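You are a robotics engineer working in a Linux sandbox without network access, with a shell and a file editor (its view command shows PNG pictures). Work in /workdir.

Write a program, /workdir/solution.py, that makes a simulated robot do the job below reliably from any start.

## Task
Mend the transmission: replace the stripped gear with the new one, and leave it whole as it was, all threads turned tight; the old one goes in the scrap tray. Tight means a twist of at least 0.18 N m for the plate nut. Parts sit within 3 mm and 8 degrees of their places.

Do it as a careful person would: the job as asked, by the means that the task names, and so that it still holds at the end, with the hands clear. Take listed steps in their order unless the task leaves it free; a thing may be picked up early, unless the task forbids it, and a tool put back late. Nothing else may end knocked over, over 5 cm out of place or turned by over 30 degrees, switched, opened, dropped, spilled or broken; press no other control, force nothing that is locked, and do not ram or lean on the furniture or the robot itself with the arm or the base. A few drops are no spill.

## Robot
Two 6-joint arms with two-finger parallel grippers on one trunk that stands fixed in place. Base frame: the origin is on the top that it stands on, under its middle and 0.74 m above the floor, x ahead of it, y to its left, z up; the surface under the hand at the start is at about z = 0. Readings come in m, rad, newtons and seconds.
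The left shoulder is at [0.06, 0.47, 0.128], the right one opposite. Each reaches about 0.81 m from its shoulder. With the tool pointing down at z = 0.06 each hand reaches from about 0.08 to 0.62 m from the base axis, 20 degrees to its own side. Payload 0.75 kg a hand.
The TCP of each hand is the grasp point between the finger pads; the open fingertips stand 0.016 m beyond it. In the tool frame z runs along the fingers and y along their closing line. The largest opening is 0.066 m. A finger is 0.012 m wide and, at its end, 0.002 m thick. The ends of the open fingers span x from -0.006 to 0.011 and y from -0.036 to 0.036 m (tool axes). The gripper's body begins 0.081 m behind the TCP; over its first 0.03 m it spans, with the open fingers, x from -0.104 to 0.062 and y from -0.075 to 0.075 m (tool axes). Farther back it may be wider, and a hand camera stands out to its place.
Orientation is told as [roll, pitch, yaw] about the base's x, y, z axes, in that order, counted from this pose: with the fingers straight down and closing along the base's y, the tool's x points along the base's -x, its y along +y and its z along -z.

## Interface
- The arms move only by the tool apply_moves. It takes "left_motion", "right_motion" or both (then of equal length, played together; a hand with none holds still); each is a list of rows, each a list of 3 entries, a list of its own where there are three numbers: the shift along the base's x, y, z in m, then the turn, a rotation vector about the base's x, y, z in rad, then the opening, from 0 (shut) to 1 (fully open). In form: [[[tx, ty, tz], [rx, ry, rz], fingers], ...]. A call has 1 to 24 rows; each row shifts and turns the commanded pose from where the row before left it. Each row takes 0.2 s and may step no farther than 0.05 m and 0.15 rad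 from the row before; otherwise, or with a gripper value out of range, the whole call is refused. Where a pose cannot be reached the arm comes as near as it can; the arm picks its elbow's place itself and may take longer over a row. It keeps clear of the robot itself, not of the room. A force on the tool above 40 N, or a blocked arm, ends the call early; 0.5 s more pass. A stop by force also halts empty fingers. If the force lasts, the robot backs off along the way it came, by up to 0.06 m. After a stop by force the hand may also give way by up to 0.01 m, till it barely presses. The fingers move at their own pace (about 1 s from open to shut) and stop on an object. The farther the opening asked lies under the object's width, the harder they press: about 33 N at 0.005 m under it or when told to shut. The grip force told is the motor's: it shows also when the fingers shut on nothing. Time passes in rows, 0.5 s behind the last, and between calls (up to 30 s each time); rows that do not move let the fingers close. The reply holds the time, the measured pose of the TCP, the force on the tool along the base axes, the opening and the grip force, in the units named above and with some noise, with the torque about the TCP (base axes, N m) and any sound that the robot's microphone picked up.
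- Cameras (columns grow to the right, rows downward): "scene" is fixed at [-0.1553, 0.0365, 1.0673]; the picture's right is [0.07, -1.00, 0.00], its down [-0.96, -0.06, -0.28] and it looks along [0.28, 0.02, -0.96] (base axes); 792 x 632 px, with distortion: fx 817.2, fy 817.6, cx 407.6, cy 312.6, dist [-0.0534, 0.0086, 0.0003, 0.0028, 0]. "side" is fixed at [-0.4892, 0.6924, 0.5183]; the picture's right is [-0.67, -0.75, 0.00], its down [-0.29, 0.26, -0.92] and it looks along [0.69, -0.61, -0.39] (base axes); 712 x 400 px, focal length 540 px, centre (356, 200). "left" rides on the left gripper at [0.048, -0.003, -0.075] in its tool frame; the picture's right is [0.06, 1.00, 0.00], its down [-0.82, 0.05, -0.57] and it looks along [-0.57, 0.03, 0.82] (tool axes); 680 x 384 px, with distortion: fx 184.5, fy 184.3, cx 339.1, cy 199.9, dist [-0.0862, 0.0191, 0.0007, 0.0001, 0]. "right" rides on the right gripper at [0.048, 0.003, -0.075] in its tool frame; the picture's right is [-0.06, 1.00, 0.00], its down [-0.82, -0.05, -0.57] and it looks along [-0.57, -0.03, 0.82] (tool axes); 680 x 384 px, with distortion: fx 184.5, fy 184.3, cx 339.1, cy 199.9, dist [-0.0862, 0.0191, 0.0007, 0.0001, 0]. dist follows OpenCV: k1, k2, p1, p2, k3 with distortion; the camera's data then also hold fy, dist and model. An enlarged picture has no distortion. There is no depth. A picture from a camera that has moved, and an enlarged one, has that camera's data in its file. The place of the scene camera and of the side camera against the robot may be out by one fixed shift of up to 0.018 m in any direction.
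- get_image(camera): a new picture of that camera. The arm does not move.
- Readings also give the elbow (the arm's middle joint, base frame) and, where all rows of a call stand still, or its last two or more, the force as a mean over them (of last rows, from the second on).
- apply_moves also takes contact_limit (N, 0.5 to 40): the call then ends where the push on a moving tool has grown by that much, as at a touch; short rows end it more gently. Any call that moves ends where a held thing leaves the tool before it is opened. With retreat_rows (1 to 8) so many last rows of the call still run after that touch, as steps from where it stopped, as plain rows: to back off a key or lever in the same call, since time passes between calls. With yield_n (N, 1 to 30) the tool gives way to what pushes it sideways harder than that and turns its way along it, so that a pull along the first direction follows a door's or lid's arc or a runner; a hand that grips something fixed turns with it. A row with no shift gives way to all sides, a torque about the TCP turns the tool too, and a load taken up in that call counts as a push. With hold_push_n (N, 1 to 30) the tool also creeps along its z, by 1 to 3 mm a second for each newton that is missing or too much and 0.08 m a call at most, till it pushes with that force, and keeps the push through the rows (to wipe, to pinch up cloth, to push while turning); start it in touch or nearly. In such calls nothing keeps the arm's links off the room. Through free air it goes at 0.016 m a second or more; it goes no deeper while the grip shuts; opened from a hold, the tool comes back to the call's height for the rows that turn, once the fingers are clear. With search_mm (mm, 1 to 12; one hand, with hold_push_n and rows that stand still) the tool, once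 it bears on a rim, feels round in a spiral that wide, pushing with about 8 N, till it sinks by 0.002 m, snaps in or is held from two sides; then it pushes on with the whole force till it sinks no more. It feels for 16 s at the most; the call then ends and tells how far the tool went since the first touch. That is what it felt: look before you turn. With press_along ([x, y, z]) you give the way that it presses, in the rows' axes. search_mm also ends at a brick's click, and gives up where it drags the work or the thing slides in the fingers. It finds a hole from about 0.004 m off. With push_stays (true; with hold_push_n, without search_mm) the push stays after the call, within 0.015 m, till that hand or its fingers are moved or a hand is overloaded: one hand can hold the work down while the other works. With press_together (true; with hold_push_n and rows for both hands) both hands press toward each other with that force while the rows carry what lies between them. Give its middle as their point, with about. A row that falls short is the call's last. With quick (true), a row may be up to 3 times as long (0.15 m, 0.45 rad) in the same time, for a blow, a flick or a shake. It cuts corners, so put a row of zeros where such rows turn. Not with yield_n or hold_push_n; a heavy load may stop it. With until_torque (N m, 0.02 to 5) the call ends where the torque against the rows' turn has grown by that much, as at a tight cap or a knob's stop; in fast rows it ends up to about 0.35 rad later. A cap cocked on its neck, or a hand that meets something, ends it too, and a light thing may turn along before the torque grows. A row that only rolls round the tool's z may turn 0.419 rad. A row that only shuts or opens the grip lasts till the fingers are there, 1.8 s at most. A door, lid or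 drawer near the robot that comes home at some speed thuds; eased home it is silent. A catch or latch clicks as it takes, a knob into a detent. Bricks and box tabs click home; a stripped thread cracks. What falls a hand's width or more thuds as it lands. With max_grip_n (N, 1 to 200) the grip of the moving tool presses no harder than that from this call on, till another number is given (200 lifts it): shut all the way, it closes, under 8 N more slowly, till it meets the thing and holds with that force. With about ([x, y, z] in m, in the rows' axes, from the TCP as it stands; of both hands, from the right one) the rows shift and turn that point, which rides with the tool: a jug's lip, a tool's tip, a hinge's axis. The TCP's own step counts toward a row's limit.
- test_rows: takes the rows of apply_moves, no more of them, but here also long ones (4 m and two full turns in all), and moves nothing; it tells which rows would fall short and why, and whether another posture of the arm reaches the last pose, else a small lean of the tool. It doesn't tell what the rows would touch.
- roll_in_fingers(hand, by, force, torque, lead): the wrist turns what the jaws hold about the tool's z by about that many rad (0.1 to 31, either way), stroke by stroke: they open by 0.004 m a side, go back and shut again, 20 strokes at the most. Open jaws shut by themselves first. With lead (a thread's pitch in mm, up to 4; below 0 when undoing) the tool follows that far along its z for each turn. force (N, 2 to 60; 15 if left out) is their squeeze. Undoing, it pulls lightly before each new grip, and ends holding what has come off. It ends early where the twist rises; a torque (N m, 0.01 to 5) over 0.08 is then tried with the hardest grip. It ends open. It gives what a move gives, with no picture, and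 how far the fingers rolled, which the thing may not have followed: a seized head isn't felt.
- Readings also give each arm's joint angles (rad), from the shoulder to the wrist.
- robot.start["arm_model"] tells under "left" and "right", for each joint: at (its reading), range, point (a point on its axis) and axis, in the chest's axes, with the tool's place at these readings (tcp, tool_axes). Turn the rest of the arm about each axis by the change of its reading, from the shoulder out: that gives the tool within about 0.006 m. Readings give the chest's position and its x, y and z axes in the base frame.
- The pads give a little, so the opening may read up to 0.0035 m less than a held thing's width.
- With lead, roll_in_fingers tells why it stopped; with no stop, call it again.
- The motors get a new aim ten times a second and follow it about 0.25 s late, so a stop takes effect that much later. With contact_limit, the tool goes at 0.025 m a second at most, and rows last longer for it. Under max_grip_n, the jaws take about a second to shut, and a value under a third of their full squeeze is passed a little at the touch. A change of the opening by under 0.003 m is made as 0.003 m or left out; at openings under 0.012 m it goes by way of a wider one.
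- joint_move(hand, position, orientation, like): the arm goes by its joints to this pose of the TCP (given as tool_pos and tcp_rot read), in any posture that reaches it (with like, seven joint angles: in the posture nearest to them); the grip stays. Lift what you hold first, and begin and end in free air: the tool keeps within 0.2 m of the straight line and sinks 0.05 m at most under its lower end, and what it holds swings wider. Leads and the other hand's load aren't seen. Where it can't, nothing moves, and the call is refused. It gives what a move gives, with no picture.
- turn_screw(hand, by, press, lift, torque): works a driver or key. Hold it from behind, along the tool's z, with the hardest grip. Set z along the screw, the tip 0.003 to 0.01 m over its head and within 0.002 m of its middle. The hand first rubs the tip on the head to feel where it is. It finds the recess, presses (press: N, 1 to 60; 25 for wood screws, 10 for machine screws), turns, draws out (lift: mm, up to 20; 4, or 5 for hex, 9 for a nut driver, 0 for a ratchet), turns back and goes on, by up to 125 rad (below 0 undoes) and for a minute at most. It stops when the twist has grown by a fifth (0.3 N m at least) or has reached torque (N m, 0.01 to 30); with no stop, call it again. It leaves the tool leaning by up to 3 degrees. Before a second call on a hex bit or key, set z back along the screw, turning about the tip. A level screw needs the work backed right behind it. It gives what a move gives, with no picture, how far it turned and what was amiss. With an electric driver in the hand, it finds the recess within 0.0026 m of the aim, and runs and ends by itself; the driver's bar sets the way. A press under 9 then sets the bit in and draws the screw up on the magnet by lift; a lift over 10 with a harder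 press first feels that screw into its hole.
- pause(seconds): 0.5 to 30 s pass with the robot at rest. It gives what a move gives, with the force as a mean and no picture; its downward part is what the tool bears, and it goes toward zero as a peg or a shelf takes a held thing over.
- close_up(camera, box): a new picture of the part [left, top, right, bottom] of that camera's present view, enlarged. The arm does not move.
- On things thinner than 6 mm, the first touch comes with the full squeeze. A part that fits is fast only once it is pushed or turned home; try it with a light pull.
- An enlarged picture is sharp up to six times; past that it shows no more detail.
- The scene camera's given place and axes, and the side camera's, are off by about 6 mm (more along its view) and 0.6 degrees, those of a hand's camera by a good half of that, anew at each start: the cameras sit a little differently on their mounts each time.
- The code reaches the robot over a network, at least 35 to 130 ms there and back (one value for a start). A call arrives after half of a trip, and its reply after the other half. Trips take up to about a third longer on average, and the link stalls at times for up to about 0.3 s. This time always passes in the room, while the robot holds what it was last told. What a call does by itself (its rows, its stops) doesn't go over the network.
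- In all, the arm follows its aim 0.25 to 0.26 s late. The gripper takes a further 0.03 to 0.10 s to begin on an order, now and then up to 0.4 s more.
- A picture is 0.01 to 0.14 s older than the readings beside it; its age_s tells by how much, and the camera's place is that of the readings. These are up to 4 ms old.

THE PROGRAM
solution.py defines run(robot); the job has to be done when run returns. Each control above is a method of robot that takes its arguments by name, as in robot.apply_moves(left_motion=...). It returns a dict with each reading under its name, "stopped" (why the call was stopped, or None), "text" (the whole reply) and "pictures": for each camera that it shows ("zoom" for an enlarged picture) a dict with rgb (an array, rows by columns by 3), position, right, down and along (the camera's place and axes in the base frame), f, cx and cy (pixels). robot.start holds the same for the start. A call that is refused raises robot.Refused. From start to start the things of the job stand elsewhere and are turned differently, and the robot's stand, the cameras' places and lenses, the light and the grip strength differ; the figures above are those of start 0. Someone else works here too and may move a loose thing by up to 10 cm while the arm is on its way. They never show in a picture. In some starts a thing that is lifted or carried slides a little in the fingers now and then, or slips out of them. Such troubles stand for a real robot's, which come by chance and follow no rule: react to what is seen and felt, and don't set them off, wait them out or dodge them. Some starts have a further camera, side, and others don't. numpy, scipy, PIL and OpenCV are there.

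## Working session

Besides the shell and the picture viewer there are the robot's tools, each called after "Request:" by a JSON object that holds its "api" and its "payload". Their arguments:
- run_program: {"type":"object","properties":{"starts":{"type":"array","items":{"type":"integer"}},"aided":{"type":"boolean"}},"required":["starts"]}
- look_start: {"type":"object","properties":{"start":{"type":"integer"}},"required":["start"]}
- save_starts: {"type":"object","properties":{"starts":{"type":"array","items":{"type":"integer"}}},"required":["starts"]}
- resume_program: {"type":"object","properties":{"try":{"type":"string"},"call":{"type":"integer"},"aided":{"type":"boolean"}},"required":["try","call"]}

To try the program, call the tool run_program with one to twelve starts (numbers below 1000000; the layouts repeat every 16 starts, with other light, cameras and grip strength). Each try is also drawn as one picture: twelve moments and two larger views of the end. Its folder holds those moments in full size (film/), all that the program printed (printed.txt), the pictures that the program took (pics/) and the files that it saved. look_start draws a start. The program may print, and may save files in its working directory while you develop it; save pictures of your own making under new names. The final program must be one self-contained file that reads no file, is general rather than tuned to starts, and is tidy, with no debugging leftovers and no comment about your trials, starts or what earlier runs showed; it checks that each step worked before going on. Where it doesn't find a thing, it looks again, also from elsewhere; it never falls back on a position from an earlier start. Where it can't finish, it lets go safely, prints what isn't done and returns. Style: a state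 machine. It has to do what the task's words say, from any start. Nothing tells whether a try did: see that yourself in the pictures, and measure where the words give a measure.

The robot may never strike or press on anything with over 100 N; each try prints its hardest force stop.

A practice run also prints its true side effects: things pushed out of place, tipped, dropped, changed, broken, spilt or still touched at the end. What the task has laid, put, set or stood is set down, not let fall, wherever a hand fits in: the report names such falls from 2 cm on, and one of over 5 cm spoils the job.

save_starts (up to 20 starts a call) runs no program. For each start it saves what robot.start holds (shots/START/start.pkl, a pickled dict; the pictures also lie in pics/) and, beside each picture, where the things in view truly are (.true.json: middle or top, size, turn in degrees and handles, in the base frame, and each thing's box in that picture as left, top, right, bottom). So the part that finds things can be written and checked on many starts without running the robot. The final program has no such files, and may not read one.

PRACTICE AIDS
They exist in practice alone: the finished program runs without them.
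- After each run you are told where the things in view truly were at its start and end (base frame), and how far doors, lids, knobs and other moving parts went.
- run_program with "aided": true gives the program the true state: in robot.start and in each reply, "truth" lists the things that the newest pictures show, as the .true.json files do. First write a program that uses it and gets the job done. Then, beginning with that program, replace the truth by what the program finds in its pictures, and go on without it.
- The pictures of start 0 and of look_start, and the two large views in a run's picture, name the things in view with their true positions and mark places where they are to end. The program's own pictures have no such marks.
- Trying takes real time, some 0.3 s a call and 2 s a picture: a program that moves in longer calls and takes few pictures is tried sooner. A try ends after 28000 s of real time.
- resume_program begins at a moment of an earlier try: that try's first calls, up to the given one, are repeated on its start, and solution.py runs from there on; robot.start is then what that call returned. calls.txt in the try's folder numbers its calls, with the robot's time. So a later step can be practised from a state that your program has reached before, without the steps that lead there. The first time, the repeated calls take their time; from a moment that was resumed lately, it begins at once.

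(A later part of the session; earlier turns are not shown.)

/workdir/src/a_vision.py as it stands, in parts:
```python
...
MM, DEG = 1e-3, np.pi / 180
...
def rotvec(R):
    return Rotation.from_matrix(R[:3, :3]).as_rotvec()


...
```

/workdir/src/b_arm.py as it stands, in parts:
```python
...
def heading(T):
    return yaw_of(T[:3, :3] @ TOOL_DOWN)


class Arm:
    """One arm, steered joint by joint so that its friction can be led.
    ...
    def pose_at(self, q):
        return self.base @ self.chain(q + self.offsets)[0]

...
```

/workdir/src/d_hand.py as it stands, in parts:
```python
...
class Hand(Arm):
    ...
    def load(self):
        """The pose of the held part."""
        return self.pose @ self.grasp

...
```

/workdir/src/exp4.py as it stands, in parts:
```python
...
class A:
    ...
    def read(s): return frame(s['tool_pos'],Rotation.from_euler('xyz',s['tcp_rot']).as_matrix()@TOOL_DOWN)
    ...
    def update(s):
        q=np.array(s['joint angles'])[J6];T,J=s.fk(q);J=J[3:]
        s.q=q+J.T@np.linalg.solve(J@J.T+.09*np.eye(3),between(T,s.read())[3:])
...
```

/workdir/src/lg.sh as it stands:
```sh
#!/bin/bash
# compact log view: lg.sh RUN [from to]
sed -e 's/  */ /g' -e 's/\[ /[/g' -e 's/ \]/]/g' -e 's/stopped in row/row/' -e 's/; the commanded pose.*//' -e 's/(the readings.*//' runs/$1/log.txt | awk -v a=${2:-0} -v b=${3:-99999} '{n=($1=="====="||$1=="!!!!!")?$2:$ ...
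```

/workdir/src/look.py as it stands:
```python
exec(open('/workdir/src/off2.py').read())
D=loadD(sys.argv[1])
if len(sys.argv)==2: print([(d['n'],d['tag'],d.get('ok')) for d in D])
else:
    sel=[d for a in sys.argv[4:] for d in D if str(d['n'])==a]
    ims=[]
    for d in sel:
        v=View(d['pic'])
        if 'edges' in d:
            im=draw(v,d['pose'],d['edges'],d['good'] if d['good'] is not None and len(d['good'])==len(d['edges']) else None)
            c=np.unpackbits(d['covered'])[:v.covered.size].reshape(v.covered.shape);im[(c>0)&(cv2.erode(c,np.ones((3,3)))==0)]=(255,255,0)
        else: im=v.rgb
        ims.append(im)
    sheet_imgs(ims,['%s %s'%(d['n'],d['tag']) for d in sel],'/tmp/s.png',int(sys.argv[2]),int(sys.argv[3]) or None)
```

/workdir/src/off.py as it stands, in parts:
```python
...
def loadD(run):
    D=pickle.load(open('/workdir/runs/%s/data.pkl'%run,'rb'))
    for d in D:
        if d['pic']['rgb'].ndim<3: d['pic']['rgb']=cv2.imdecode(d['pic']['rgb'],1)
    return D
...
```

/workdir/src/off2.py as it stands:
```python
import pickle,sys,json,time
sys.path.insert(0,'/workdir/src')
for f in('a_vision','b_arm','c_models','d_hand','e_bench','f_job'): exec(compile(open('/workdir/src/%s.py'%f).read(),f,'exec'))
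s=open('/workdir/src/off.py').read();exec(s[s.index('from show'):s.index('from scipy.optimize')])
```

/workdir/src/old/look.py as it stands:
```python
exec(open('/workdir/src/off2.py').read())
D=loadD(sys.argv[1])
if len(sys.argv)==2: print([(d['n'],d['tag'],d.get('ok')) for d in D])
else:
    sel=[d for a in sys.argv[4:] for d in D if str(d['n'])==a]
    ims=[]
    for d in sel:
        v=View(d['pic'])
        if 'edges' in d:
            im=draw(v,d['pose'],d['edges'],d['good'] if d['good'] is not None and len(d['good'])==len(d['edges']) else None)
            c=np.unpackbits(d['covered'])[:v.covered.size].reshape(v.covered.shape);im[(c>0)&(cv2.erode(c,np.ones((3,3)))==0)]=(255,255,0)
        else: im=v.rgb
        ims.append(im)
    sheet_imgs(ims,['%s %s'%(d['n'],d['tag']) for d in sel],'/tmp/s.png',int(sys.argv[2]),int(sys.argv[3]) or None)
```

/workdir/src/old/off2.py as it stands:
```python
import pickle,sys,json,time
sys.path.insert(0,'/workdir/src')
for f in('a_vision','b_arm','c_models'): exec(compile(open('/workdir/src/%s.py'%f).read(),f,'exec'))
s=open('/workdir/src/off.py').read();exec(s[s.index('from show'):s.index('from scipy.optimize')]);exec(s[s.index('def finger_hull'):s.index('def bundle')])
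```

```bash
cd /workdir; src/lg.sh 018_start3 666 712 | sed -e 's/ Mz.*w / w /'; echo ...; src/lg.sh 018_start3 736 768 | sed -e 's/ Mz.*w / w /'
```

```text
666 r pick_up t908 [143.8 -306.9 52.4] [-0.9 -1.4 89.9] load [144.1 -306.6 27.9] [0.7 1.1 -95.1] lag [4.2 2.9 6.4] F [-0.3, 1.4, -4.5] w 0.0242 32.1 
===== 666 check_grasp right nut
667 sight_held right nut True share 0.89 n 54 strain 0.2 fits 1 1.6s grasp [-0.1 0. 24.6] [0.2 -0.3 174.8] change [0.2 0. -0.3 -0.4 -0.1 -0.1]
===== 667 fit right nut
668 r rise<travel<fit t910 [143.3 -309. 192.1] [-0.7 -1. 89.7] load [143.5 -308.5 167.6] [0.8 0.8 -95.6] lag [1.9 -1.1 7.6] F [0.2, 0.2, -2.8] w 0.0242 32.4 
669 r travel<fit t911 [141.9 -221.2 189.4] [0.1 0.8 89.6] load [141.8 -221.4 164.9] [0.2 -1.1 -95.7] lag [1.6 2.4 3.3] F [-0.4, -2.8, -1.2] w 0.0242 32.3 
670 r travel<fit t913 [147.6 -17.8 187.7] [0.4 0.2 136.4] load [147.4 -17.9 163.2] [-0.2 -0.5 -48.9] lag [-0.7 0.4 5.9] F [-0.9, -7.1, -2.4] w 0.0242 32.1 
671 sight_held right nut True share 0.71 n 42 strain 0.0 fits 9 0.1s grasp [-0.3 0.1 24.6] [0.1 -0.2 175.2] change [-0.1 0.1 0.5 -0.2 -0.1 -0.1]
671 sight_fixed right nut True share 0.87 n 76 strain 3.9 fits 1 0.0s moved [1. -0.9 6.6] [0.88 -0.53 -0.04]
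672 r fit t914 [143.6 -17.5 161.6] [0.3 -0.2 136.5] load [143.1 -17.4 136.9] [-0.2 -0. -48.3] lag [-0.1 -2. 3.9] F [0.5, 0.3, 1.7] w 0.0242 32.2 
673 sight_held right nut True share 0.92 n 55 strain 0.2 fits 1 0.0s grasp [-0.3 0.1 24.8] [0.2 -0.4 174.7] change [0.1 -0.3 -0.5 -0. 0. -0.2]
673 sight_fixed right nut True share 0.82 n 67 strain 0.7 fits 1 0.0s moved [-0.1 0.3 -0.6] [-0.1 0.07 0.03]
674 r settle<fit t916 [143.2 -18.8 159.7] [-0.2 -0.6 136.3] load [142.7 -18.3 134.9] [0.3 0.2 -49.] lag [2.4 -3.2 12.7] F [1.4, 7.6, 2.6] w 0.0242 32.1 
675 r settle<fit t916 [143.1 -19.1 157.7] [-0.1 -0.3 136.5] load [142.7 -18.8 132.9] [0.2 -0.2 -48.7] lag [3.4 -0.8 2.5] F [-1.8, -4.0, 2.5] w 0.0242 31.6 
676 r settle<fit t917 [142.9 -19.7 155.1] [0.2 -0.1 136.4] load [142.5 -19.5 130.3] [-0. -0.3 -48.9] lag [3.6 0.1 4.] F [-3.1, -9.3, 2.2] w 0.0244 32.5 
677 r settle<fit t918 [143.1 -19.7 154.7] [0.5 -0.4 136.5] load [142.5 -19.6 129.9] [-0.3 -0. -48.8] lag [4.3 1.2 12.1] F [-2.0, -5.1, -3.3] w 0.0242 32.0 
678 r settle<fit t919 [143.3 -19.7 154.9] [0.5 -0.6 136.4] load [142.7 -19.5 130.1] [-0.4 0.1 -48.8] lag [4.2 1.3 12.5] F [-2.6, -3.3, -1.9] w 0.0242 31.9 
679 r settle<fit t920 [143. -19.5 156.] [0.3 -0.3 136.7] load [142.6 -19.3 131.2] [-0.1 -0.2 -48.6] lag [5.6 1.8 12.5] F [-1.3, -2.8, -1.2] w 0.0242 31.6 
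680 r slide_down<fit t921 [142.8 -19.4 154.9] [-0.3 -0.4 136.9] load [142.5 -19. 130.] [0.4 0. -48.3] lag [4.4 -0.9 -6.7] F [-2.5, -5.3, 18.4] w 0.0242 31.6 
681 r jiggle<slide_down<fit t924 [143.1 -19.7 154.8] [-0.4 -0.6 137.3] load [142.7 -19.2 130.] [0.5 0.2 -48.] lag [2.5 -1.7 2.8] F [-1.7, -0.6, 4.6] w 0.0242 32.2 
682 r fit t926 [145.8 -17.4 161.8] [-0.2 -0.6 136.1] load [145.4 -17. 137.] [0.3 0.2 -49.1] lag [2.2 -0.1 7.7] F [-1.5, -6.0, -2.1] w 0.0242 32.0 
683 sight_held right nut True share 0.81 n 48 strain 0.0 fits 9 0.1s grasp [-0.2 0.1 24.9] [0.2 -0.2 174.8] change [-0. 0.2 0.1 0.1 -0. -0.1]
683 sight_fixed right nut True share 0.87 n 69 strain 2.8 fits 1 0.0s moved [0.3 -0.5 -0.1] [0. 0.02 -0.]
684 r settle<fit t927 [146. -17.6 159.5] [-0.5 -0.3 136.5] load [145.9 -17.2 134.6] [0.7 0.1 -48.7] lag [-0.6 -2.4 -2.1] F [0.7, 3.0, 13.2] w 0.0242 31.8 
685 r slide_down<fit t928 [145.9 -17.6 159.5] [-1.2 -1. 136.4] load [145.7 -16.9 134.6] [1.3 0.9 -48.8] lag [-1.9 -2.1 -7.7] F [0.3, -1.9, 19.6] w 0.0242 31.7 
686 r jiggle<slide_down<fit t932 [146.4 -15.4 159.8] [-1.6 -1.5 136.3] load [146.1 -14.3 134.9] [1.7 1.4 -48.9] lag [2.1 -4.4 2.4] F [0.9, 4.7, 7.6] w 0.0242 31.9 
687 r fit t933 [144.5 -16.4 166.8] [-0.1 -0.3 136.3] load [144.2 -16.2 141.9] [0.3 0.1 -48.9] lag [0.9 -0.3 7.5] F [0.0, -6.4, -1.9] w 0.0242 32.3 
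688 sight_held right nut True share 0.83 n 49 strain 0.1 fits 3 0.1s grasp [-0.2 0.1 24.6] [0.3 -0.1 173.2] change [0.2 0.1 -1.6 0. 0. 0.3]
688 sight_fixed right nut True share 0.86 n 71 strain 0.7 fits 1 0.0s moved [-0.1 -0.1 -0.1] [0.04 -0.03 -0.01]
689 r settle<fit t934 [144.2 -16.1 159.5] [0.1 -0.5 136.2] load [143.8 -15.9 134.9] [0.1 0.4 -50.6] lag [1.6 -2.7 -1.] F [0.2, 0.2, 9.3] w 0.0242 31.9 
690 r fit t935 [144.2 -17.2 159.7] [0.4 -0.3 136.1] load [143.8 -17.1 135.] [-0.1 0.1 -50.6] lag [1.7 -0.9 9.9] F [-0.5, -3.6, -1.3] w 0.0242 31.3 
691 sight_held right nut True share 0.83 n 50 strain 0.0 fits 1 0.0s grasp [-0.2 0. 24.7] [0.4 -0.2 173.8] change [0. -0.1 0.6 0. 0.1 -0.]
691 sight_fixed right nut True share 0.80 n 63 strain 0.7 fits 1 0.0s moved [-0. -0.1 -0.1] [0.01 -0. -0.01]
692 r settle<fit t936 [144.2 -16.5 159.5] [0. -0.6 136.2] load [143.9 -16.2 134.9] [0.3 0.4 -50.] lag [1.2 -2.8 4.2] F [1.3, 3.2, 9.7] w 0.0242 32.0 
693 r slide_down<fit t938 [144.1 -16.2 159.4] [-0.6 -1.3 136.1] load [143.7 -15.5 134.7] [0.8 1.2 -50.1] lag [1.3 -2.5 -7.6] F [0.3, -1.2, 17.3] w 0.0242 32.0 
694 r jiggle<slide_down<fit t941 [144.4 -15.2 159.7] [-0.9 -1.7 135.9] load [144. -14.3 135.] [1. 1.6 -50.3] lag [2. -3.1 2.5] F [0.6, 0.4, 3.4] w 0.0242 31.7 
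695 r fit t942 [145.2 -16.4 167.] [-0. -0. 136.3] load [145.1 -16.3 142.4] [0.4 -0.2 -49.9] lag [0.8 0.3 7.2] F [-0.9, -6.1, -1.5] w 0.0242 32.2 
696 sight_held right nut True share 0.83 n 49 strain 0.1 fits 1 0.0s grasp [-0.2 -0. 24.6] [0.3 -0. 173.9] change [-0. 0.2 0.1 -0.1 0. 0.]
696 sight_fixed right nut True share 0.88 n 72 strain 0.8 fits 1 0.0s moved [0.1 -0.1 -0.] [0.03 -0. 0.01]
697 r settle<fit t943 [144.2 -18. 159.7] [-0.1 -0.5 136.4] load [143.9 -17.7 135.] [0.4 0.5 -49.8] lag [1.1 -3.9 11.7] F [1.7, 8.2, 2.6] w 0.0242 31.9 
698 r settle<fit t944 [144.1 -18.3 159.5] [-0. -0.5 136.4] load [143.8 -18. 134.9] [0.3 0.4 -49.7] lag [1.3 -4.4 -1.7] F [-0.3, -1.8, 9.0] w 0.0242 32.0 
699 r fit t945 [144.2 -18.5 159.7] [0. -0.4 136.4] load [143.9 -18.2 135.] [0.3 0.4 -49.8] lag [1.6 -2.6 9.] F [-0.6, -0.8, 0.2] w 0.0242 32.5 
700 sight_held right nut True share 0.88 n 52 strain 0.0 fits 1 0.0s grasp [-0.3 0. 24.8] [0.4 0. 173.8] change [0. 0.1 -0.1 -0.1 -0. -0.2]
700 sight_fixed right nut True share 0.94 n 73 strain 0.4 fits 1 0.0s moved [-0.1 -0. -0.1] [0.01 -0.01 -0.]
701 r settle<fit t946 [144. -18.6 159.3] [0. -0.4 136.4] load [143.7 -18.2 134.5] [0.3 0.5 -49.8] lag [1.2 -4.4 -2.8] F [0.3, 0.2, 11.2] w 0.0242 32.3 
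702 r slide_down<fit t947 [144. -18.3 159.2] [-0.3 -0.7 136.4] load [143.6 -17.8 134.4] [0.6 0.7 -49.8] lag [2.2 -4.1 -8.6] F [-0.9, -2.9, 17.8] w 0.0242 31.6 
703 r jiggle<slide_down<fit t951 [144.9 -16.4 159.4] [-0.6 -1.1 136.2] load [144.5 -15.7 134.6] [0.8 1.1 -50.] lag [1.2 -5.1 1.6] F [-0.1, 3.5, 5.9] w 0.0242 32.4 
704 r fit t952 [145.2 -18.5 167.2] [0.3 0.1 136.4] load [144.9 -18.4 142.4] [0. -0.1 -49.8] lag [0.7 -0.7 6.1] F [-1.0, -7.3, -1.9] w 0.0242 31.9 
705 sight_held right nut True share 0.85 n 51 strain 0.0 fits 1 0.0s grasp [-0.3 0. 24.7] [0.4 0.1 173.7] change [0. 0. -0.1 0. 0. 0.1]
705 sight_fixed right nut True share 0.84 n 68 strain 0.2 fits 1 0.0s moved [-0. 0. 0.] [0.02 -0.01 -0.01]
706 r settle<fit t953 [143.9 -18.6 159.1] [0.5 0. 136.5] load [143.5 -18.6 134.4] [-0.1 -0. -49.9] lag [-1.2 -2.3 -1.5] F [0.3, -0.1, 12.0] w 0.0242 32.2 
707 r fit t954 [143.9 -18.8 159.5] [0.5 0. 136.3] load [143.5 -18.7 134.8] [-0. -0. -50.] lag [-0.9 -0.9 8.7] F [-0.1, -1.2, -0.8] w 0.0242 31.3 
708 sight_held right nut True share 0.88 n 52 strain 0.1 fits 1 0.0s grasp [-0.2 0. 24.6] [0.3 -0.1 174.1] change [-0.1 -0.2 0.5 0.1 -0. 0.1]
708 sight_fixed right nut True share 0.95 n 74 strain 0.4 fits 1 0.0s moved [-0. -0.1 -0.] [-0. -0. -0.01]
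709 r settle<fit t955 [143.5 -19. 159.2] [0.1 -0.2 136.4] load [143.3 -18.8 134.6] [0.1 0.1 -49.5] lag [-1.6 -2. 2.9] F [0.8, 4.5, 8.7] w 0.0242 32.2 
710 r settle<fit t955 [143.4 -19.2 159.3] [-0. -0.4 136.3] load [143.1 -18.9 134.7] [0.3 0.3 -49.5] lag [-2.1 -1.4 -3.6] F [1.4, 0.2, 12.4] w 0.0242 31.6 
711 r slide_down<fit t957 [143. -16.9 158.7] [-0.5 -0.8 136.4] load [142.8 -16.4 134.2] [0.7 0.7 -49.4] lag [-0.9 -4.1 -8.8] F [-0.8, -2.5, 18.6] w 0.0242 31.2 
712 r jiggle<slide_down<fit t960 [141.9 -19.1 154.4] [0.5 -0.6 136.3] load [141.5 -19. 129.9] [-0.2 0.4 -49.6] lag [2.4 -0.7 5.5] F [0.1, -0.9, 6.1] w 0.0237 31.7 
...
736 sight_held right nut True share 0.80 n 45 strain 0.6 fits 1 0.0s grasp [1.7 0.1 23.2] [1.3 1.3 -172.4] change [0.3 0.4 -0. 0.2 -0. 0.4]
736 sight_fixed right nut True share 0.91 n 61 strain 0.4 fits 1 0.0s moved [-0. -0. 0.1] [0.03 -0.01 -0.02]
737 r settle<fit t990 [141.4 -18.7 153.3] [1.9 2. 136.1] load [142.6 -21. 130.2] [-0.8 -0.4 -36.4] lag [5.9 9.2 21.5] F [-4.5, -17.9, 1.0] w 0.0228 32.3 
738 r settle<fit t991 [141.6 -18.7 153.2] [1.8 2.1 136.2] load [142.9 -21.1 130.1] [-0.7 -0.6 -36.3] lag [7.9 9.9 22.6] F [-4.4, -21.7, -6.2] w 0.0228 32.1 
739 r settle<fit t992 [141.6 -18.5 153.3] [1.7 2. 136.] load [142.9 -20.8 130.1] [-0.7 -0.5 -36.5] lag [6.9 11.2 23.5] F [-3.9, -19.9, -1.0] w 0.0228 31.6 
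740 r settle<fit t992 [141.6 -18.7 153.3] [1.5 1.9 136.] load [142.9 -20.9 130.2] [-0.4 -0.4 -36.5] lag [7.1 12.1 24.5] F [-4.4, -19.4, -1.7] w 0.0228 32.0 
741 r settle<fit t993 [141.5 -18.7 153.2] [1.4 1.8 136.] load [142.8 -20.9 130.1] [-0.3 -0.4 -36.4] lag [8.2 16.6 21.7] F [-7.4, -33.7, -2.3] w 0.0228 32.1 
742 r settle<fit t994 [141.3 -18.9 153.2] [1.5 1.9 136.4] load [142.6 -21.2 130.1] [-0.4 -0.4 -36.1] lag [9.5 18.2 15.2] F [-0.8, -4.6, -3.5] w 1 (right hand): the force on the tool passed its limit at 42 
!!!!! 742 fit the right arm was stopped: row 1 (right hand): the force on the tool passed its limit at 42 N 
===== 742 recover right nut
743 r rise<recover t996 [144.8 -19.6 167.1] [2. 1.6 136.2] load [145.9 -21.9 144.] [-0.8 -0. -36.3] lag [3.3 10.2 51.7] F [0.7, 0.8, 2.2] w 2 (right hand): the force on the tool passed its limit at 40 N 
!!!!! 743 recover the right arm was stopped: row 2 (right hand): the force on the tool passed its limit at 40 N 
===== 743 recover right nut
744 r rise<recover t997 [144.6 -19.9 190.7] [0.2 0.2 136.4] lag [6.7 9.9 28.2] F [1.1, 1.4, -2.3] w 0.0 22.0 
745 r resync<rise<recover t997 [149.2 -11.1 192.1] [-2.2 -1.2 136.7] lag [1.8 1.2 26.8] F [0.7, 2.2, -0.9] w 0.0 21.6 
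===== 745 choose right nut
===== 745 find right nut
746 r travel<find t999 [147.5 -8.1 191.4] [-0.6 -3.3 91.8] lag [-0.7 0.1 7.7] F [0.5, 2.0, 1.9] w 0.066 0.1 
747 sight_fixed False share 0.39 n 161 strain 10.1 fits 9 2.1s moved [0. 0. 0.] [0. 0. 0.]
748 foot_on_rig right nut True share 0.42 n 25 strain 0.7 fits 2 1.4s proud 13.0 [-0.1 0.3 83.8]
===== 748 choose right nut
===== 748 grip_on_rig right nut
749 r travel<grip_on_rig t1002 [146.2 -12.5 190.7] [-1.9 -0.8 136.4] lag [0.5 1.5 7.1] F [-0.8, -3.4, -0.3] w 0.0391 0.0 
750 sight_fixed True share 0.69 n 95 strain 0.7 fits 9 1.7s moved [-0.2 0.2 -0.1] [0.03 -0.01 -0.02]
751 foot_on_rig right nut False share 0.34 n 20 strain 0.6 fits 4 1.3s proud None [0. -0.1 78.7]
752 r grip_on_rig t1006 [143.3 -15.9 154.7] [-0.8 -1.1 136.3] lag [1. 1.1 2.2] F [-1.6, 0.3, 1.3] w 0.0391 0.1 
753 sight_fixed True share 0.78 n 80 strain 0.7 fits 1 0.0s moved [0.1 0.1 -0.3] [0.02 -0. -0.01]
754 r grip_on_rig t1007 [145. -17.7 145.4] [-0.7 -0.1 136.6] lag [0.6 1.8 2.3] F [0.0, 0.4, 1.9] w 0.0391 0.2 
755 r settle<grip_on_rig t1008 [144.2 -17.9 140.5] [-0. -0.1 136.6] lag [0.6 1.7 2.3] F [1.4, 2.1, 4.0] w 0.0389 0.0 
756 r settle<grip_on_rig t1008 [145. -18. 141.5] [-0.1 0.1 136.1] lag [-0.2 3.1 12.8] F [-0.5, -0.1, -2.5] w 0.0391 0.1 
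757 r settle<grip_on_rig t1009 [143.3 -17.2 141.7] [0. -0.2 136.4] lag [-1.4 0.8 8.9] F [1.2, 3.3, 0.1] w 0.0391 0.1 
758 r settle<grip_on_rig t1010 [143.5 -18.4 140.5] [0.2 -0.1 136.4] lag [1.2 0.1 8.9] F [0.7, 5.4, 1.0] w 0.0391 0.0 
759 r set_fingers<shut_on<grip_on_rig t1012 [142. -19.5 140.7] [0.6 -0. 136.6] lag [3.4 4.7 12.8] F [-1.5, -4.9, 0.8] w 0.0207 32.4 
===== 759 tighten right nut
760 r twist<tighten t1014 [143.6 -19.7 140.3] [-0. 0.6 50.7] load [143.3 -20.1 116.1] [-0.9 -0. 5.4] lag [0.1 2.9 9.9] F [-0.3, -1.8, -0.2] w by the amount asked
761 r set_fingers<let_go<next_stroke t1016 [144.6 -19. 140.3] [0.1 0.4 51.3] load [144.3 -19.2 116.1] [-0.6 -0.1 5.9] lag [0.8 2.8 13.1] F [0.8, 0.5, 0.3] w 0.0338 0.0 
762 r next_stroke<tighten t1017 [141.7 -20. 140.2] [-1.1 0.4 136.7] lag [1.7 2.1 17.2] F [1.8, 8.6, 2.2] w 0.0338 0.0 
763 r settle<next_stroke<tighten t1018 [145.3 -16.3 140.3] [-0.3 -0.1 136.7] lag [2.8 5.3 9.8] F [-1.9, -6.4, 0.6] w 0.0336 0.0 
764 r settle<next_stroke<tighten t1019 [144.7 -18.7 140.4] [0. 0.1 136.6] lag [-2.1 0.2 16.9] F [2.4, 7.9, 1.8] w 0.0338 0.2 
765 r settle<next_stroke<tighten t1020 [143.2 -18.6 140.6] [0. 0.1 136.6] lag [-0.9 4.3 13.2] F [-0.9, -3.5, -1.5] w 0.0338 0.1 
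766 r set_fingers<shut_on<next_stroke t1021 [141.6 -19.5 141.1] [0.4 0.2 136.7] lag [3.1 4.2 12.7] F [-1.7, -6.4, 0.3] w 0.0209 32.4 
767 r twist<torque_up<tighten t1022 [141.7 -19.4 141.1] [0.4 0.2 132.3] load [141.9 -19.9 116.5] [-0. -0. 86.9] lag [1.3 3.3 13.3] F [1.0, 0.7, 0.3] w 0.0209 31.9 
768 r twist<torque_up<tighten t1023 [141.6 -19.3 140.8] [0.4 0.2 127.6] load [141.8 -19.8 116.3] [0. 0. 82.2] lag [1.3 3.2 13.3] F [0.4, 0.0, 0.3] w 0.0209 32.0 
```

```bash
cd /workdir; python3 src/look.py 018_start3 3 0 671 673 747 750
```

```text
(no output)
```

View /tmp/s.png

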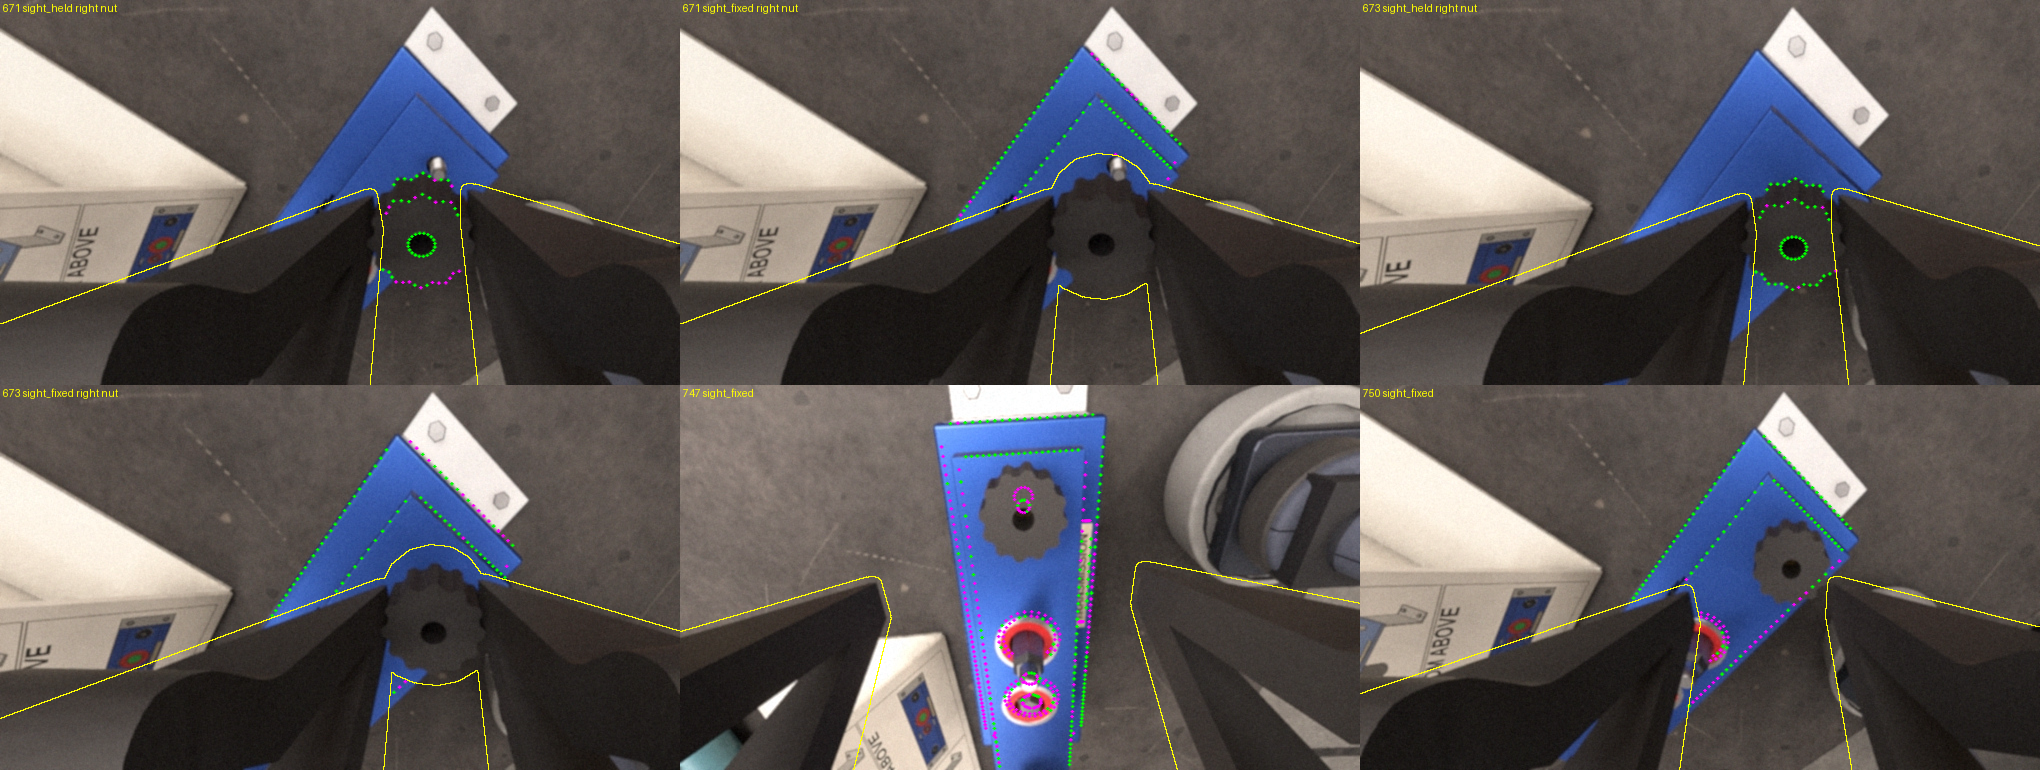

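```bash
cd /workdir; src/lg.sh 018_start12 | grep -n '=====' | tail -22 | head -8;  src/lg.sh 018_start12 385 420 | sed -e 's/ Mz.*w / w /'; python3 - <<'E'
import sys; sys.argv=['x']
exec(open('/workdir/src/off2.py').read())
np.set_printoptions(suppress=True,linewidth=200,precision=1)
for r in ('018_start0','018_start6'):
    D=loadD(r); pics,states=pickle.load(open('/workdir/runs/%s/states.pkl'%r,'rb'))
    S=[S for S in map(pickle.loads,states) if S['state']=='take_stock'][0]
    H={}
    for k,d in S['hands'].items(): H[k]=Arm.__new__(Arm); H[k].__dict__.update(d)
    last=None; out=[]
    for d in D:
        if d['tag'].startswith(('sight_fixed','sight_lying')) and d['ok'] and d['n']>S['n']:
            T=H[d['side']].pose_at(d['q']); key=(d['side'],d['tag'])
            if key!=last: out.append('%d %s %-22s hd %4.0f  %s %s'%(d['n'],d['side'][0],d['tag'][6:],heading(T)/DEG,(d['after']-T)[:3,3]*1e3,(rotvec(d['after'][:3,:3]@T[:3,:3].T)/DEG).round(2)))
            last=key
    print(r); print('\n'.join(sorted(out,key=lambda s:(s.split()[1],s.split()[2]))))
    break
E
```

```text
362:===== 321 grip_on_rig pinion
371:===== 329 lift_off pinion
379:===== 336 check_grasp pinion
381:===== 337 park pinion
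394:===== 349 choose pinion
398:===== 352 grip_on_rig old gear
408:===== 361 lift_off old gear
414:===== 366 check_grasp old gear
385 r scrap t549 [234.1 3. 99.6] [0.2 0. 0.1] load [234.8 3. 77.3] [-0.2 0. 150.2] lag [0.9 -1.6 4.9] F [0.1, 1.6, 0.3] w 0.0519 33.0 
386 sight_lying scrap tray True share 0.94 n 50 strain 0.1 fits 1 0.8s moved [0. -0.1 0.1] [0.01 0. -0.01] at [235.6 -0.4 0.] -175.9 off [-0.3 -2.6 0.]
387 r set_down<scrap t551 [235.7 -0.8 62.2] [0.4 0.4 -0.3] load [236.3 -0.7 39.8] [-0.2 -0.3 149.7] lag [-0. -0.6 4.7] F [0.0, 0.9, 0.9] w 0.0519 33.0 
388 sight_held old gear True share 0.90 n 195 strain 0.3 fits 1 0.9s grasp [-1.1 0. 22.3] [-0.4 0.3 150.1] change [-0.3 0.1 0. -0.3 -0.2 0.]
389 r set_down<scrap t552 [235. -0.5 37.7] [-0. 0.1 0.] load [236.1 -0.5 15.4] [-0.3 0.2 150.1] lag [-1.3 0.1 4.5] F [1.1, 0.6, 1.8] w 0.0519 33.0 
390 r settle<set_down<scrap t553 [234.8 -1.1 34.3] [-0.4 0.3 0.] load [235.8 -1.3 12.] [0.1 0.3 150.1] lag [-0.1 2.7 5.5] F [-1.2, -6.7, 2.4] w 0.0519 33.1 
391 r set_down<scrap t555 [235.6 2.2 33.7] [0.5 0.2 -0.1] load [236.6 2.4 11.4] [-0.7 -0.1 149.9] lag [-2.2 -2.1 -2.6] F [0.3, -1.6, 9.6] w 0.0519 32.7 
!!!!! 391 scrap the place for the old gear is not free
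===== 391 recover old gear
392 r rise<recover t557 [234.7 2.5 188.4] [0.1 0.2 -0.1] load [235.7 2.6 166.1] [-0.4 0.1 150.] lag [-0.3 0.5 9.5] F [-2.9, -9.2, -4.9] w 0.0519 32.2 
===== 392 scrap old gear
393 r travel<scrap t558 [234.6 -0.1 192.] [-0.1 -0.1 -0.] load [235.7 -0.2 169.8] [-0.3 0.5 150.] lag [-0.8 -3.8 20.4] F [4.4, 11.2, 1.8] w 0.0519 32.7 
394 r scrap t559 [233.8 -1.2 179.4] [-0.4 0.4 -0.] load [234.7 -1.4 157.1] [0.2 0.2 150.1] lag [-0.2 -3.1 17.7] F [3.8, 10.0, 0.6] w 0.0519 33.1 
395 sight_lying scrap tray True share 0.98 n 56 strain 0.1 fits 1 0.8s moved [0.1 0.2 0.2] [-0.06 -0.02 -0.02] at [236.2 4.7 0.] -175.7 off [0.7 5.1 0.]
396 r scrap t560 [236.3 3.8 93.2] [-0.7 0.5 -0.2] load [237.1 3.5 70.9] [0.5 0.2 149.9] lag [-1.7 -0.6 3.9] F [-0.5, 2.4, 0.1] w 0.0519 32.8 
397 sight_lying scrap tray True share 0.79 n 42 strain 0.0 fits 1 0.8s moved [-0.1 -0.1 -0.] [0.03 0.01 -0.01] at [233.4 1.6 0.] -175.9 off [-2.8 -3.1 0.]
398 r set_down<scrap t562 [233.3 1. 60.2] [-0.5 0.4 -0.2] load [234.2 0.9 37.9] [0.3 0.2 149.9] lag [-2.7 -0.1 4.4] F [0.5, 1.4, 0.5] w 0.0519 32.4 
399 sight_held old gear True share 0.88 n 191 strain 0.2 fits 1 0.8s grasp [-1.2 -0. 22.3] [-0.5 0.6 150.1] change [-0.1 0.3 0. -0.1 -0. -0.]
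400 r set_down<scrap t563 [232.1 1.4 37.4] [0. 0.7 0.3] load [233. 1.4 15.1] [-0.2 0. 150.3] lag [-1. -0.1 4.2] F [1.1, 1.4, 1.8] w 0.0519 32.3 
401 r settle<set_down<scrap t564 [232.2 1.8 34.3] [-0. 0.7 0.3] load [233.1 1.8 12.] [-0.2 0.1 150.3] lag [0.9 2.7 6.1] F [-3.0, -6.2, 2.1] w 0.0519 33.0 
402 r set_down<scrap t566 [232.8 3.4 33.7] [0.5 0.5 0.3] load [233.8 3.6 11.4] [-0.7 -0.1 150.3] lag [-0.9 -2.4 -3.] F [0.1, 1.5, 13.9] w 0.0519 32.6 
!!!!! 402 scrap the place for the old gear is not free
===== 402 recover old gear
403 r rise<recover t568 [233.3 3.7 190.3] [0.1 -0. 0.1] load [234.5 3.7 168.] [-0.6 0.6 150.2] lag [-1.4 0.6 9.2] F [-3.2, -9.8, -4.6] w 0.0519 33.7 
===== 403 scrap old gear
404 r travel<scrap t569 [231.9 1.5 192.] [0.1 -0. 0.2] load [233.1 1.5 169.7] [-0.6 0.6 150.3] lag [-1.9 -3.3 20.4] F [3.8, 12.5, 0.8] w 0.0519 33.0 
405 r scrap t570 [232.9 1.6 174.4] [-0.1 1. -0.1] load [233.7 1.5 152.] [0.1 -0.2 149.9] lag [-1.1 -1.1 4.] F [-0.1, 1.5, 0.8] w 0.0519 33.0 
406 sight_lying scrap tray True share 1.00 n 58 strain 0.0 fits 1 0.9s moved [0. 0.2 -0.] [-0.05 -0.01 -0.] at [236.3 4.8 0.] -175.9 off [2.9 3.2 0.]
407 r scrap t572 [235.5 4.6 95.5] [-0.4 0.8 0.3] load [236.4 4.5 73.2] [0.2 0.1 150.4] lag [-1.3 -0.6 4.4] F [0.7, 1.6, 0.5] w 0.0519 32.5 
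408 sight_lying scrap tray True share 0.79 n 42 strain 0.1 fits 1 1.2s moved [-0.1 -0.1 0.1] [0.04 0.01 0.] at [233.1 1.8 0.] -175.8 off [-3.2 -3.1 0.]
409 r set_down<scrap t573 [231.8 1.6 61.3] [-0.2 0.7 -0.1] load [232.7 1.5 38.9] [-0. 0.1 149.9] lag [-2.2 0.3 4.3] F [0.7, 1.7, 0.3] w 0.0519 32.3 
410 sight_held old gear True share 0.88 n 190 strain 0.3 fits 1 0.8s grasp [-1.2 0. 22.3] [-0.8 0.9 150.1] change [-0.3 0.3 -0. -0. -0. 0.]
411 r set_down<scrap t575 [232. 1.7 37.3] [-0. 1.3 0.] load [232.7 1.7 15.1] [-0.1 -0.2 150.1] lag [-0.4 0.1 4.4] F [0.5, 2.1, 1.0] w 0.0519 33.1 
412 r settle<set_down<scrap t576 [231.8 1.4 34.6] [-0.3 1.4 0.] load [232.5 1.3 12.3] [0.2 -0.2 150.1] lag [0.8 3.1 5.7] F [-2.6, -5.9, 1.9] w 0.0519 32.9 
413 r set_down<scrap t577 [232.8 4.2 34.] [0.6 1.1 0.] load [233.6 4.4 11.7] [-0.7 -0.4 150.1] lag [-0.8 -1.9 -3.2] F [-0.4, -2.1, 12.9] w 0.0519 32.8 
!!!!! 413 scrap the place for the old gear is not free
===== 413 recover old gear
414 r rise<recover t579 [234.1 4.7 189.2] [0.3 0. -0.3] load [235.4 4.8 167.] [-1. 0.7 149.8] lag [-2.1 0.6 9.5] F [-3.7, -10.0, -5.5] w 0.0519 32.4 
===== 414 scrap old gear
415 r travel<scrap t581 [232.4 2.5 193.3] [0.3 -0.1 -19.8] load [233.7 2.2 171.1] [-1.1 0.8 130.3] lag [-3.4 -4. 20.3] F [4.6, 13.0, 0.3] w 0.0519 32.9 
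416 r scrap t582 [230.3 1.9 174.8] [-0.3 0.9 -20.1] load [231.1 1.5 152.5] [-0.1 0.3 130.] lag [-0.1 -2.1 13.1] F [2.5, 7.5, 0.8] w 0.0519 33.2 
417 sight_lying scrap tray True share 1.00 n 54 strain 0.1 fits 1 0.9s moved [0.1 0.3 0.1] [-0.06 0. -0.01] at [236.8 5.5 0.] -175.8 off [3.6 3.8 0.]
418 r scrap t583 [236.1 6.4 96.1] [-0.5 1.3 -19.9] load [236.7 6. 73.9] [0.3 0. 130.1] lag [-0.4 -1.5 4.] F [0.9, 1.4, 0.9] w 0.0519 32.9 
419 sight_lying scrap tray True share 0.92 n 48 strain 0.1 fits 1 0.9s moved [-0.1 -0.1 -0.] [0.04 -0. -0.] at [233.7 3.2 0.] -175.9 off [-3.1 -2.4 0.]
420 r set_down<scrap t585 [233.5 1.7 61.6] [-0.3 1. -20.1] load [234.3 1.3 39.3] [0. 0.2 130.] lag [-2.1 1. 3.8] F [-0.1, 0.8, 0.7] w 0.0519 32.7 
018_start0
40 l fixed                  hd  161  [-0.4  0.4  0.2] [-0.  -0.  -0.4]
331 l fixed                  hd  -89  [0.2 0.1 0.3] [-0.   0.  -0.2]
440 l fixed new gear         hd  -74  [-0.1  0.2  0.6] [-0.   0.  -0.2]
459 l fixed                  hd  -75  [-0.2  0.4  0.3] [ 0.1  0.1 -0.3]
476 l fixed pinion           hd  -89  [0.1 0.2 0.5] [-0.   0.  -0.3]
488 l fixed                  hd  -89  [-0.   0.4  0.3] [ 0.   0.  -0.3]
615 l fixed left nut         hd   61  [ 0.  -0.1  0.4] [0.1 0.1 0.2]
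679 l fixed                  hd   36  [-0.2 -0.3  0.8] [ 0.3  0.2 -0. ]
37 l lying new gear         hd  -90  [-0.  -0.1  0.1] [-0. -0.  0.]
102 l lying left nut         hd  -88  [-0.3  0.3  0.8] [-0.1  0.  -0.5]
358 l lying pinion           hd  -89  [0.2 0.2 0. ] [ 0.1 -0.  -0.3]
429 l lying new gear         hd  -90  [0.3 0.2 0.3] [-0.1  0.  -0.3]
465 l lying pinion           hd  -90  [ 0.2  0.4 -0.2] [ 0.1  0.1 -0.3]
604 l lying left nut         hd  -90  [0.4 0.6 0.4] [-0.   0.  -0.3]
108 r fixed                  hd  -74  [-0.2  1.   0.4] [ 0.2 -0.  -0.2]
186 r fixed                  hd   91  [0.3 0.2 0. ] [-0.1 -0.   0. ]
209 r fixed                  hd   90  [ 0.5  0.2 -0.1] [-0.2  0.   0. ]
240 r fixed                  hd   91  [0.9 0.2 0.1] [-0.2  0.  -0.1]
266 r fixed                  hd   91  [0.4 0.5 0.4] [-0.1  0.  -0. ]
295 r fixed                  hd   90  [ 0.5  0.3 -0. ] [-0.  0.  0.]
363 r fixed                  hd  -59  [1.  0.6 0.1] [ 0.2  0.  -0.1]
507 r fixed output gear      hd   91  [ 0.3  0.3 -0.4] [-0.1  0.1  0. ]
526 r fixed                  hd   91  [ 0.3  0.3 -0. ] [-0.  0.  0.]
543 r fixed spacer           hd   91  [ 0.6  0.5 -0.1] [ 0.   0.  -0.1]
557 r fixed                  hd   91  [ 0.5  0.1 -0.2] [-0.1 -0.  -0. ]
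576 r fixed plate            hd   91  [ 0.9  0.4 -0.4] [-0.1 -0.   0. ]
596 r fixed                  hd   91  [ 1.2 -0.6 -0.2] [-0.2  0.1  0. ]
698 r fixed right nut        hd  135  [ 0.8 -0.1 -0.8] [ 0.3  0.1 -0.1]
777 r fixed                  hd  123  [ 0.5 -0.5 -0.8] [ 0.4  0.2 -0.1]
795 r fixed pulley           hd   92  [ 1.4 -0.3 -0.8] [0.1 0.3 0. ]
810 r fixed                  hd   90  [ 1.2 -0.9 -0.2] [0.  0.3 0. ]
827 r fixed keeper           hd   90  [ 1.2 -0.7 -0.3] [-0.1  0.4  0.1]
847 r fixed                  hd   91  [ 1.2 -0.5 -0.2] [-0.1  0.4  0. ]
31 r lying scrap tray       hd   90  [ 0.2 -0.1 -1.4] [-0.1  0.   0. ]
182 r lying right nut        hd   90  [0.1 0.5 0.6] [ 0.1 -0.  -0.1]
205 r lying keeper           hd  134  [ 0.4 -0.   1.8] [-0.1 -0.1  0. ]
236 r lying pulley           hd   90  [0.2 0.6 0.9] [0. 0. 0.]
262 r lying plate            hd   89  [0.7 0.4 1. ] [-0.2  0.  -0.1]
291 r lying spacer           hd  180  [ 0.4 -0.1 -0.8] [-0.1  0.   0. ]
325 r lying output gear      hd   89  [ 0.5 -0.2  1.3] [0.1 0.1 0. ]
393 r lying scrap tray       hd   90  [ 0.4  0.2 -1.5] [-0.   0.1 -0. ]
422 r lying old gear         hd  140  [-0.7 -0.8 -0.2] [-0.   0.1  0.1]
496 r lying output gear      hd   90  [ 0.5 -1.6  1. ] [0.1 0.1 0.1]
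532 r lying spacer           hd  160  [ 0.3 -0.2 -1.2] [-0.2  0.1  0. ]
563 r lying plate            hd   90  [ 0.6 -0.1  0.5] [-0.1 -0.  -0. ]
687 r lying right nut        hd   90  [ 0.2 -1.2  0.3] [-0.1  0.1 -0. ]
784 r lying pulley           hd   90  [ 0.9 -2.   1.2] [ 0.3  0.4 -0.2]
816 r lying keeper           hd  110  [ 1.1 -1.8  1.2] [-0.2  0.2 -0.1]
851 r lying scrap tray       hd  -60  [ 0.3 -0.8  2.3] [ 0.4  0.2 -0.1]
852 r lying old gear         hd  -60  [ 0.4 -0.7  0.5] [ 0.2  0.3 -0.1]
```

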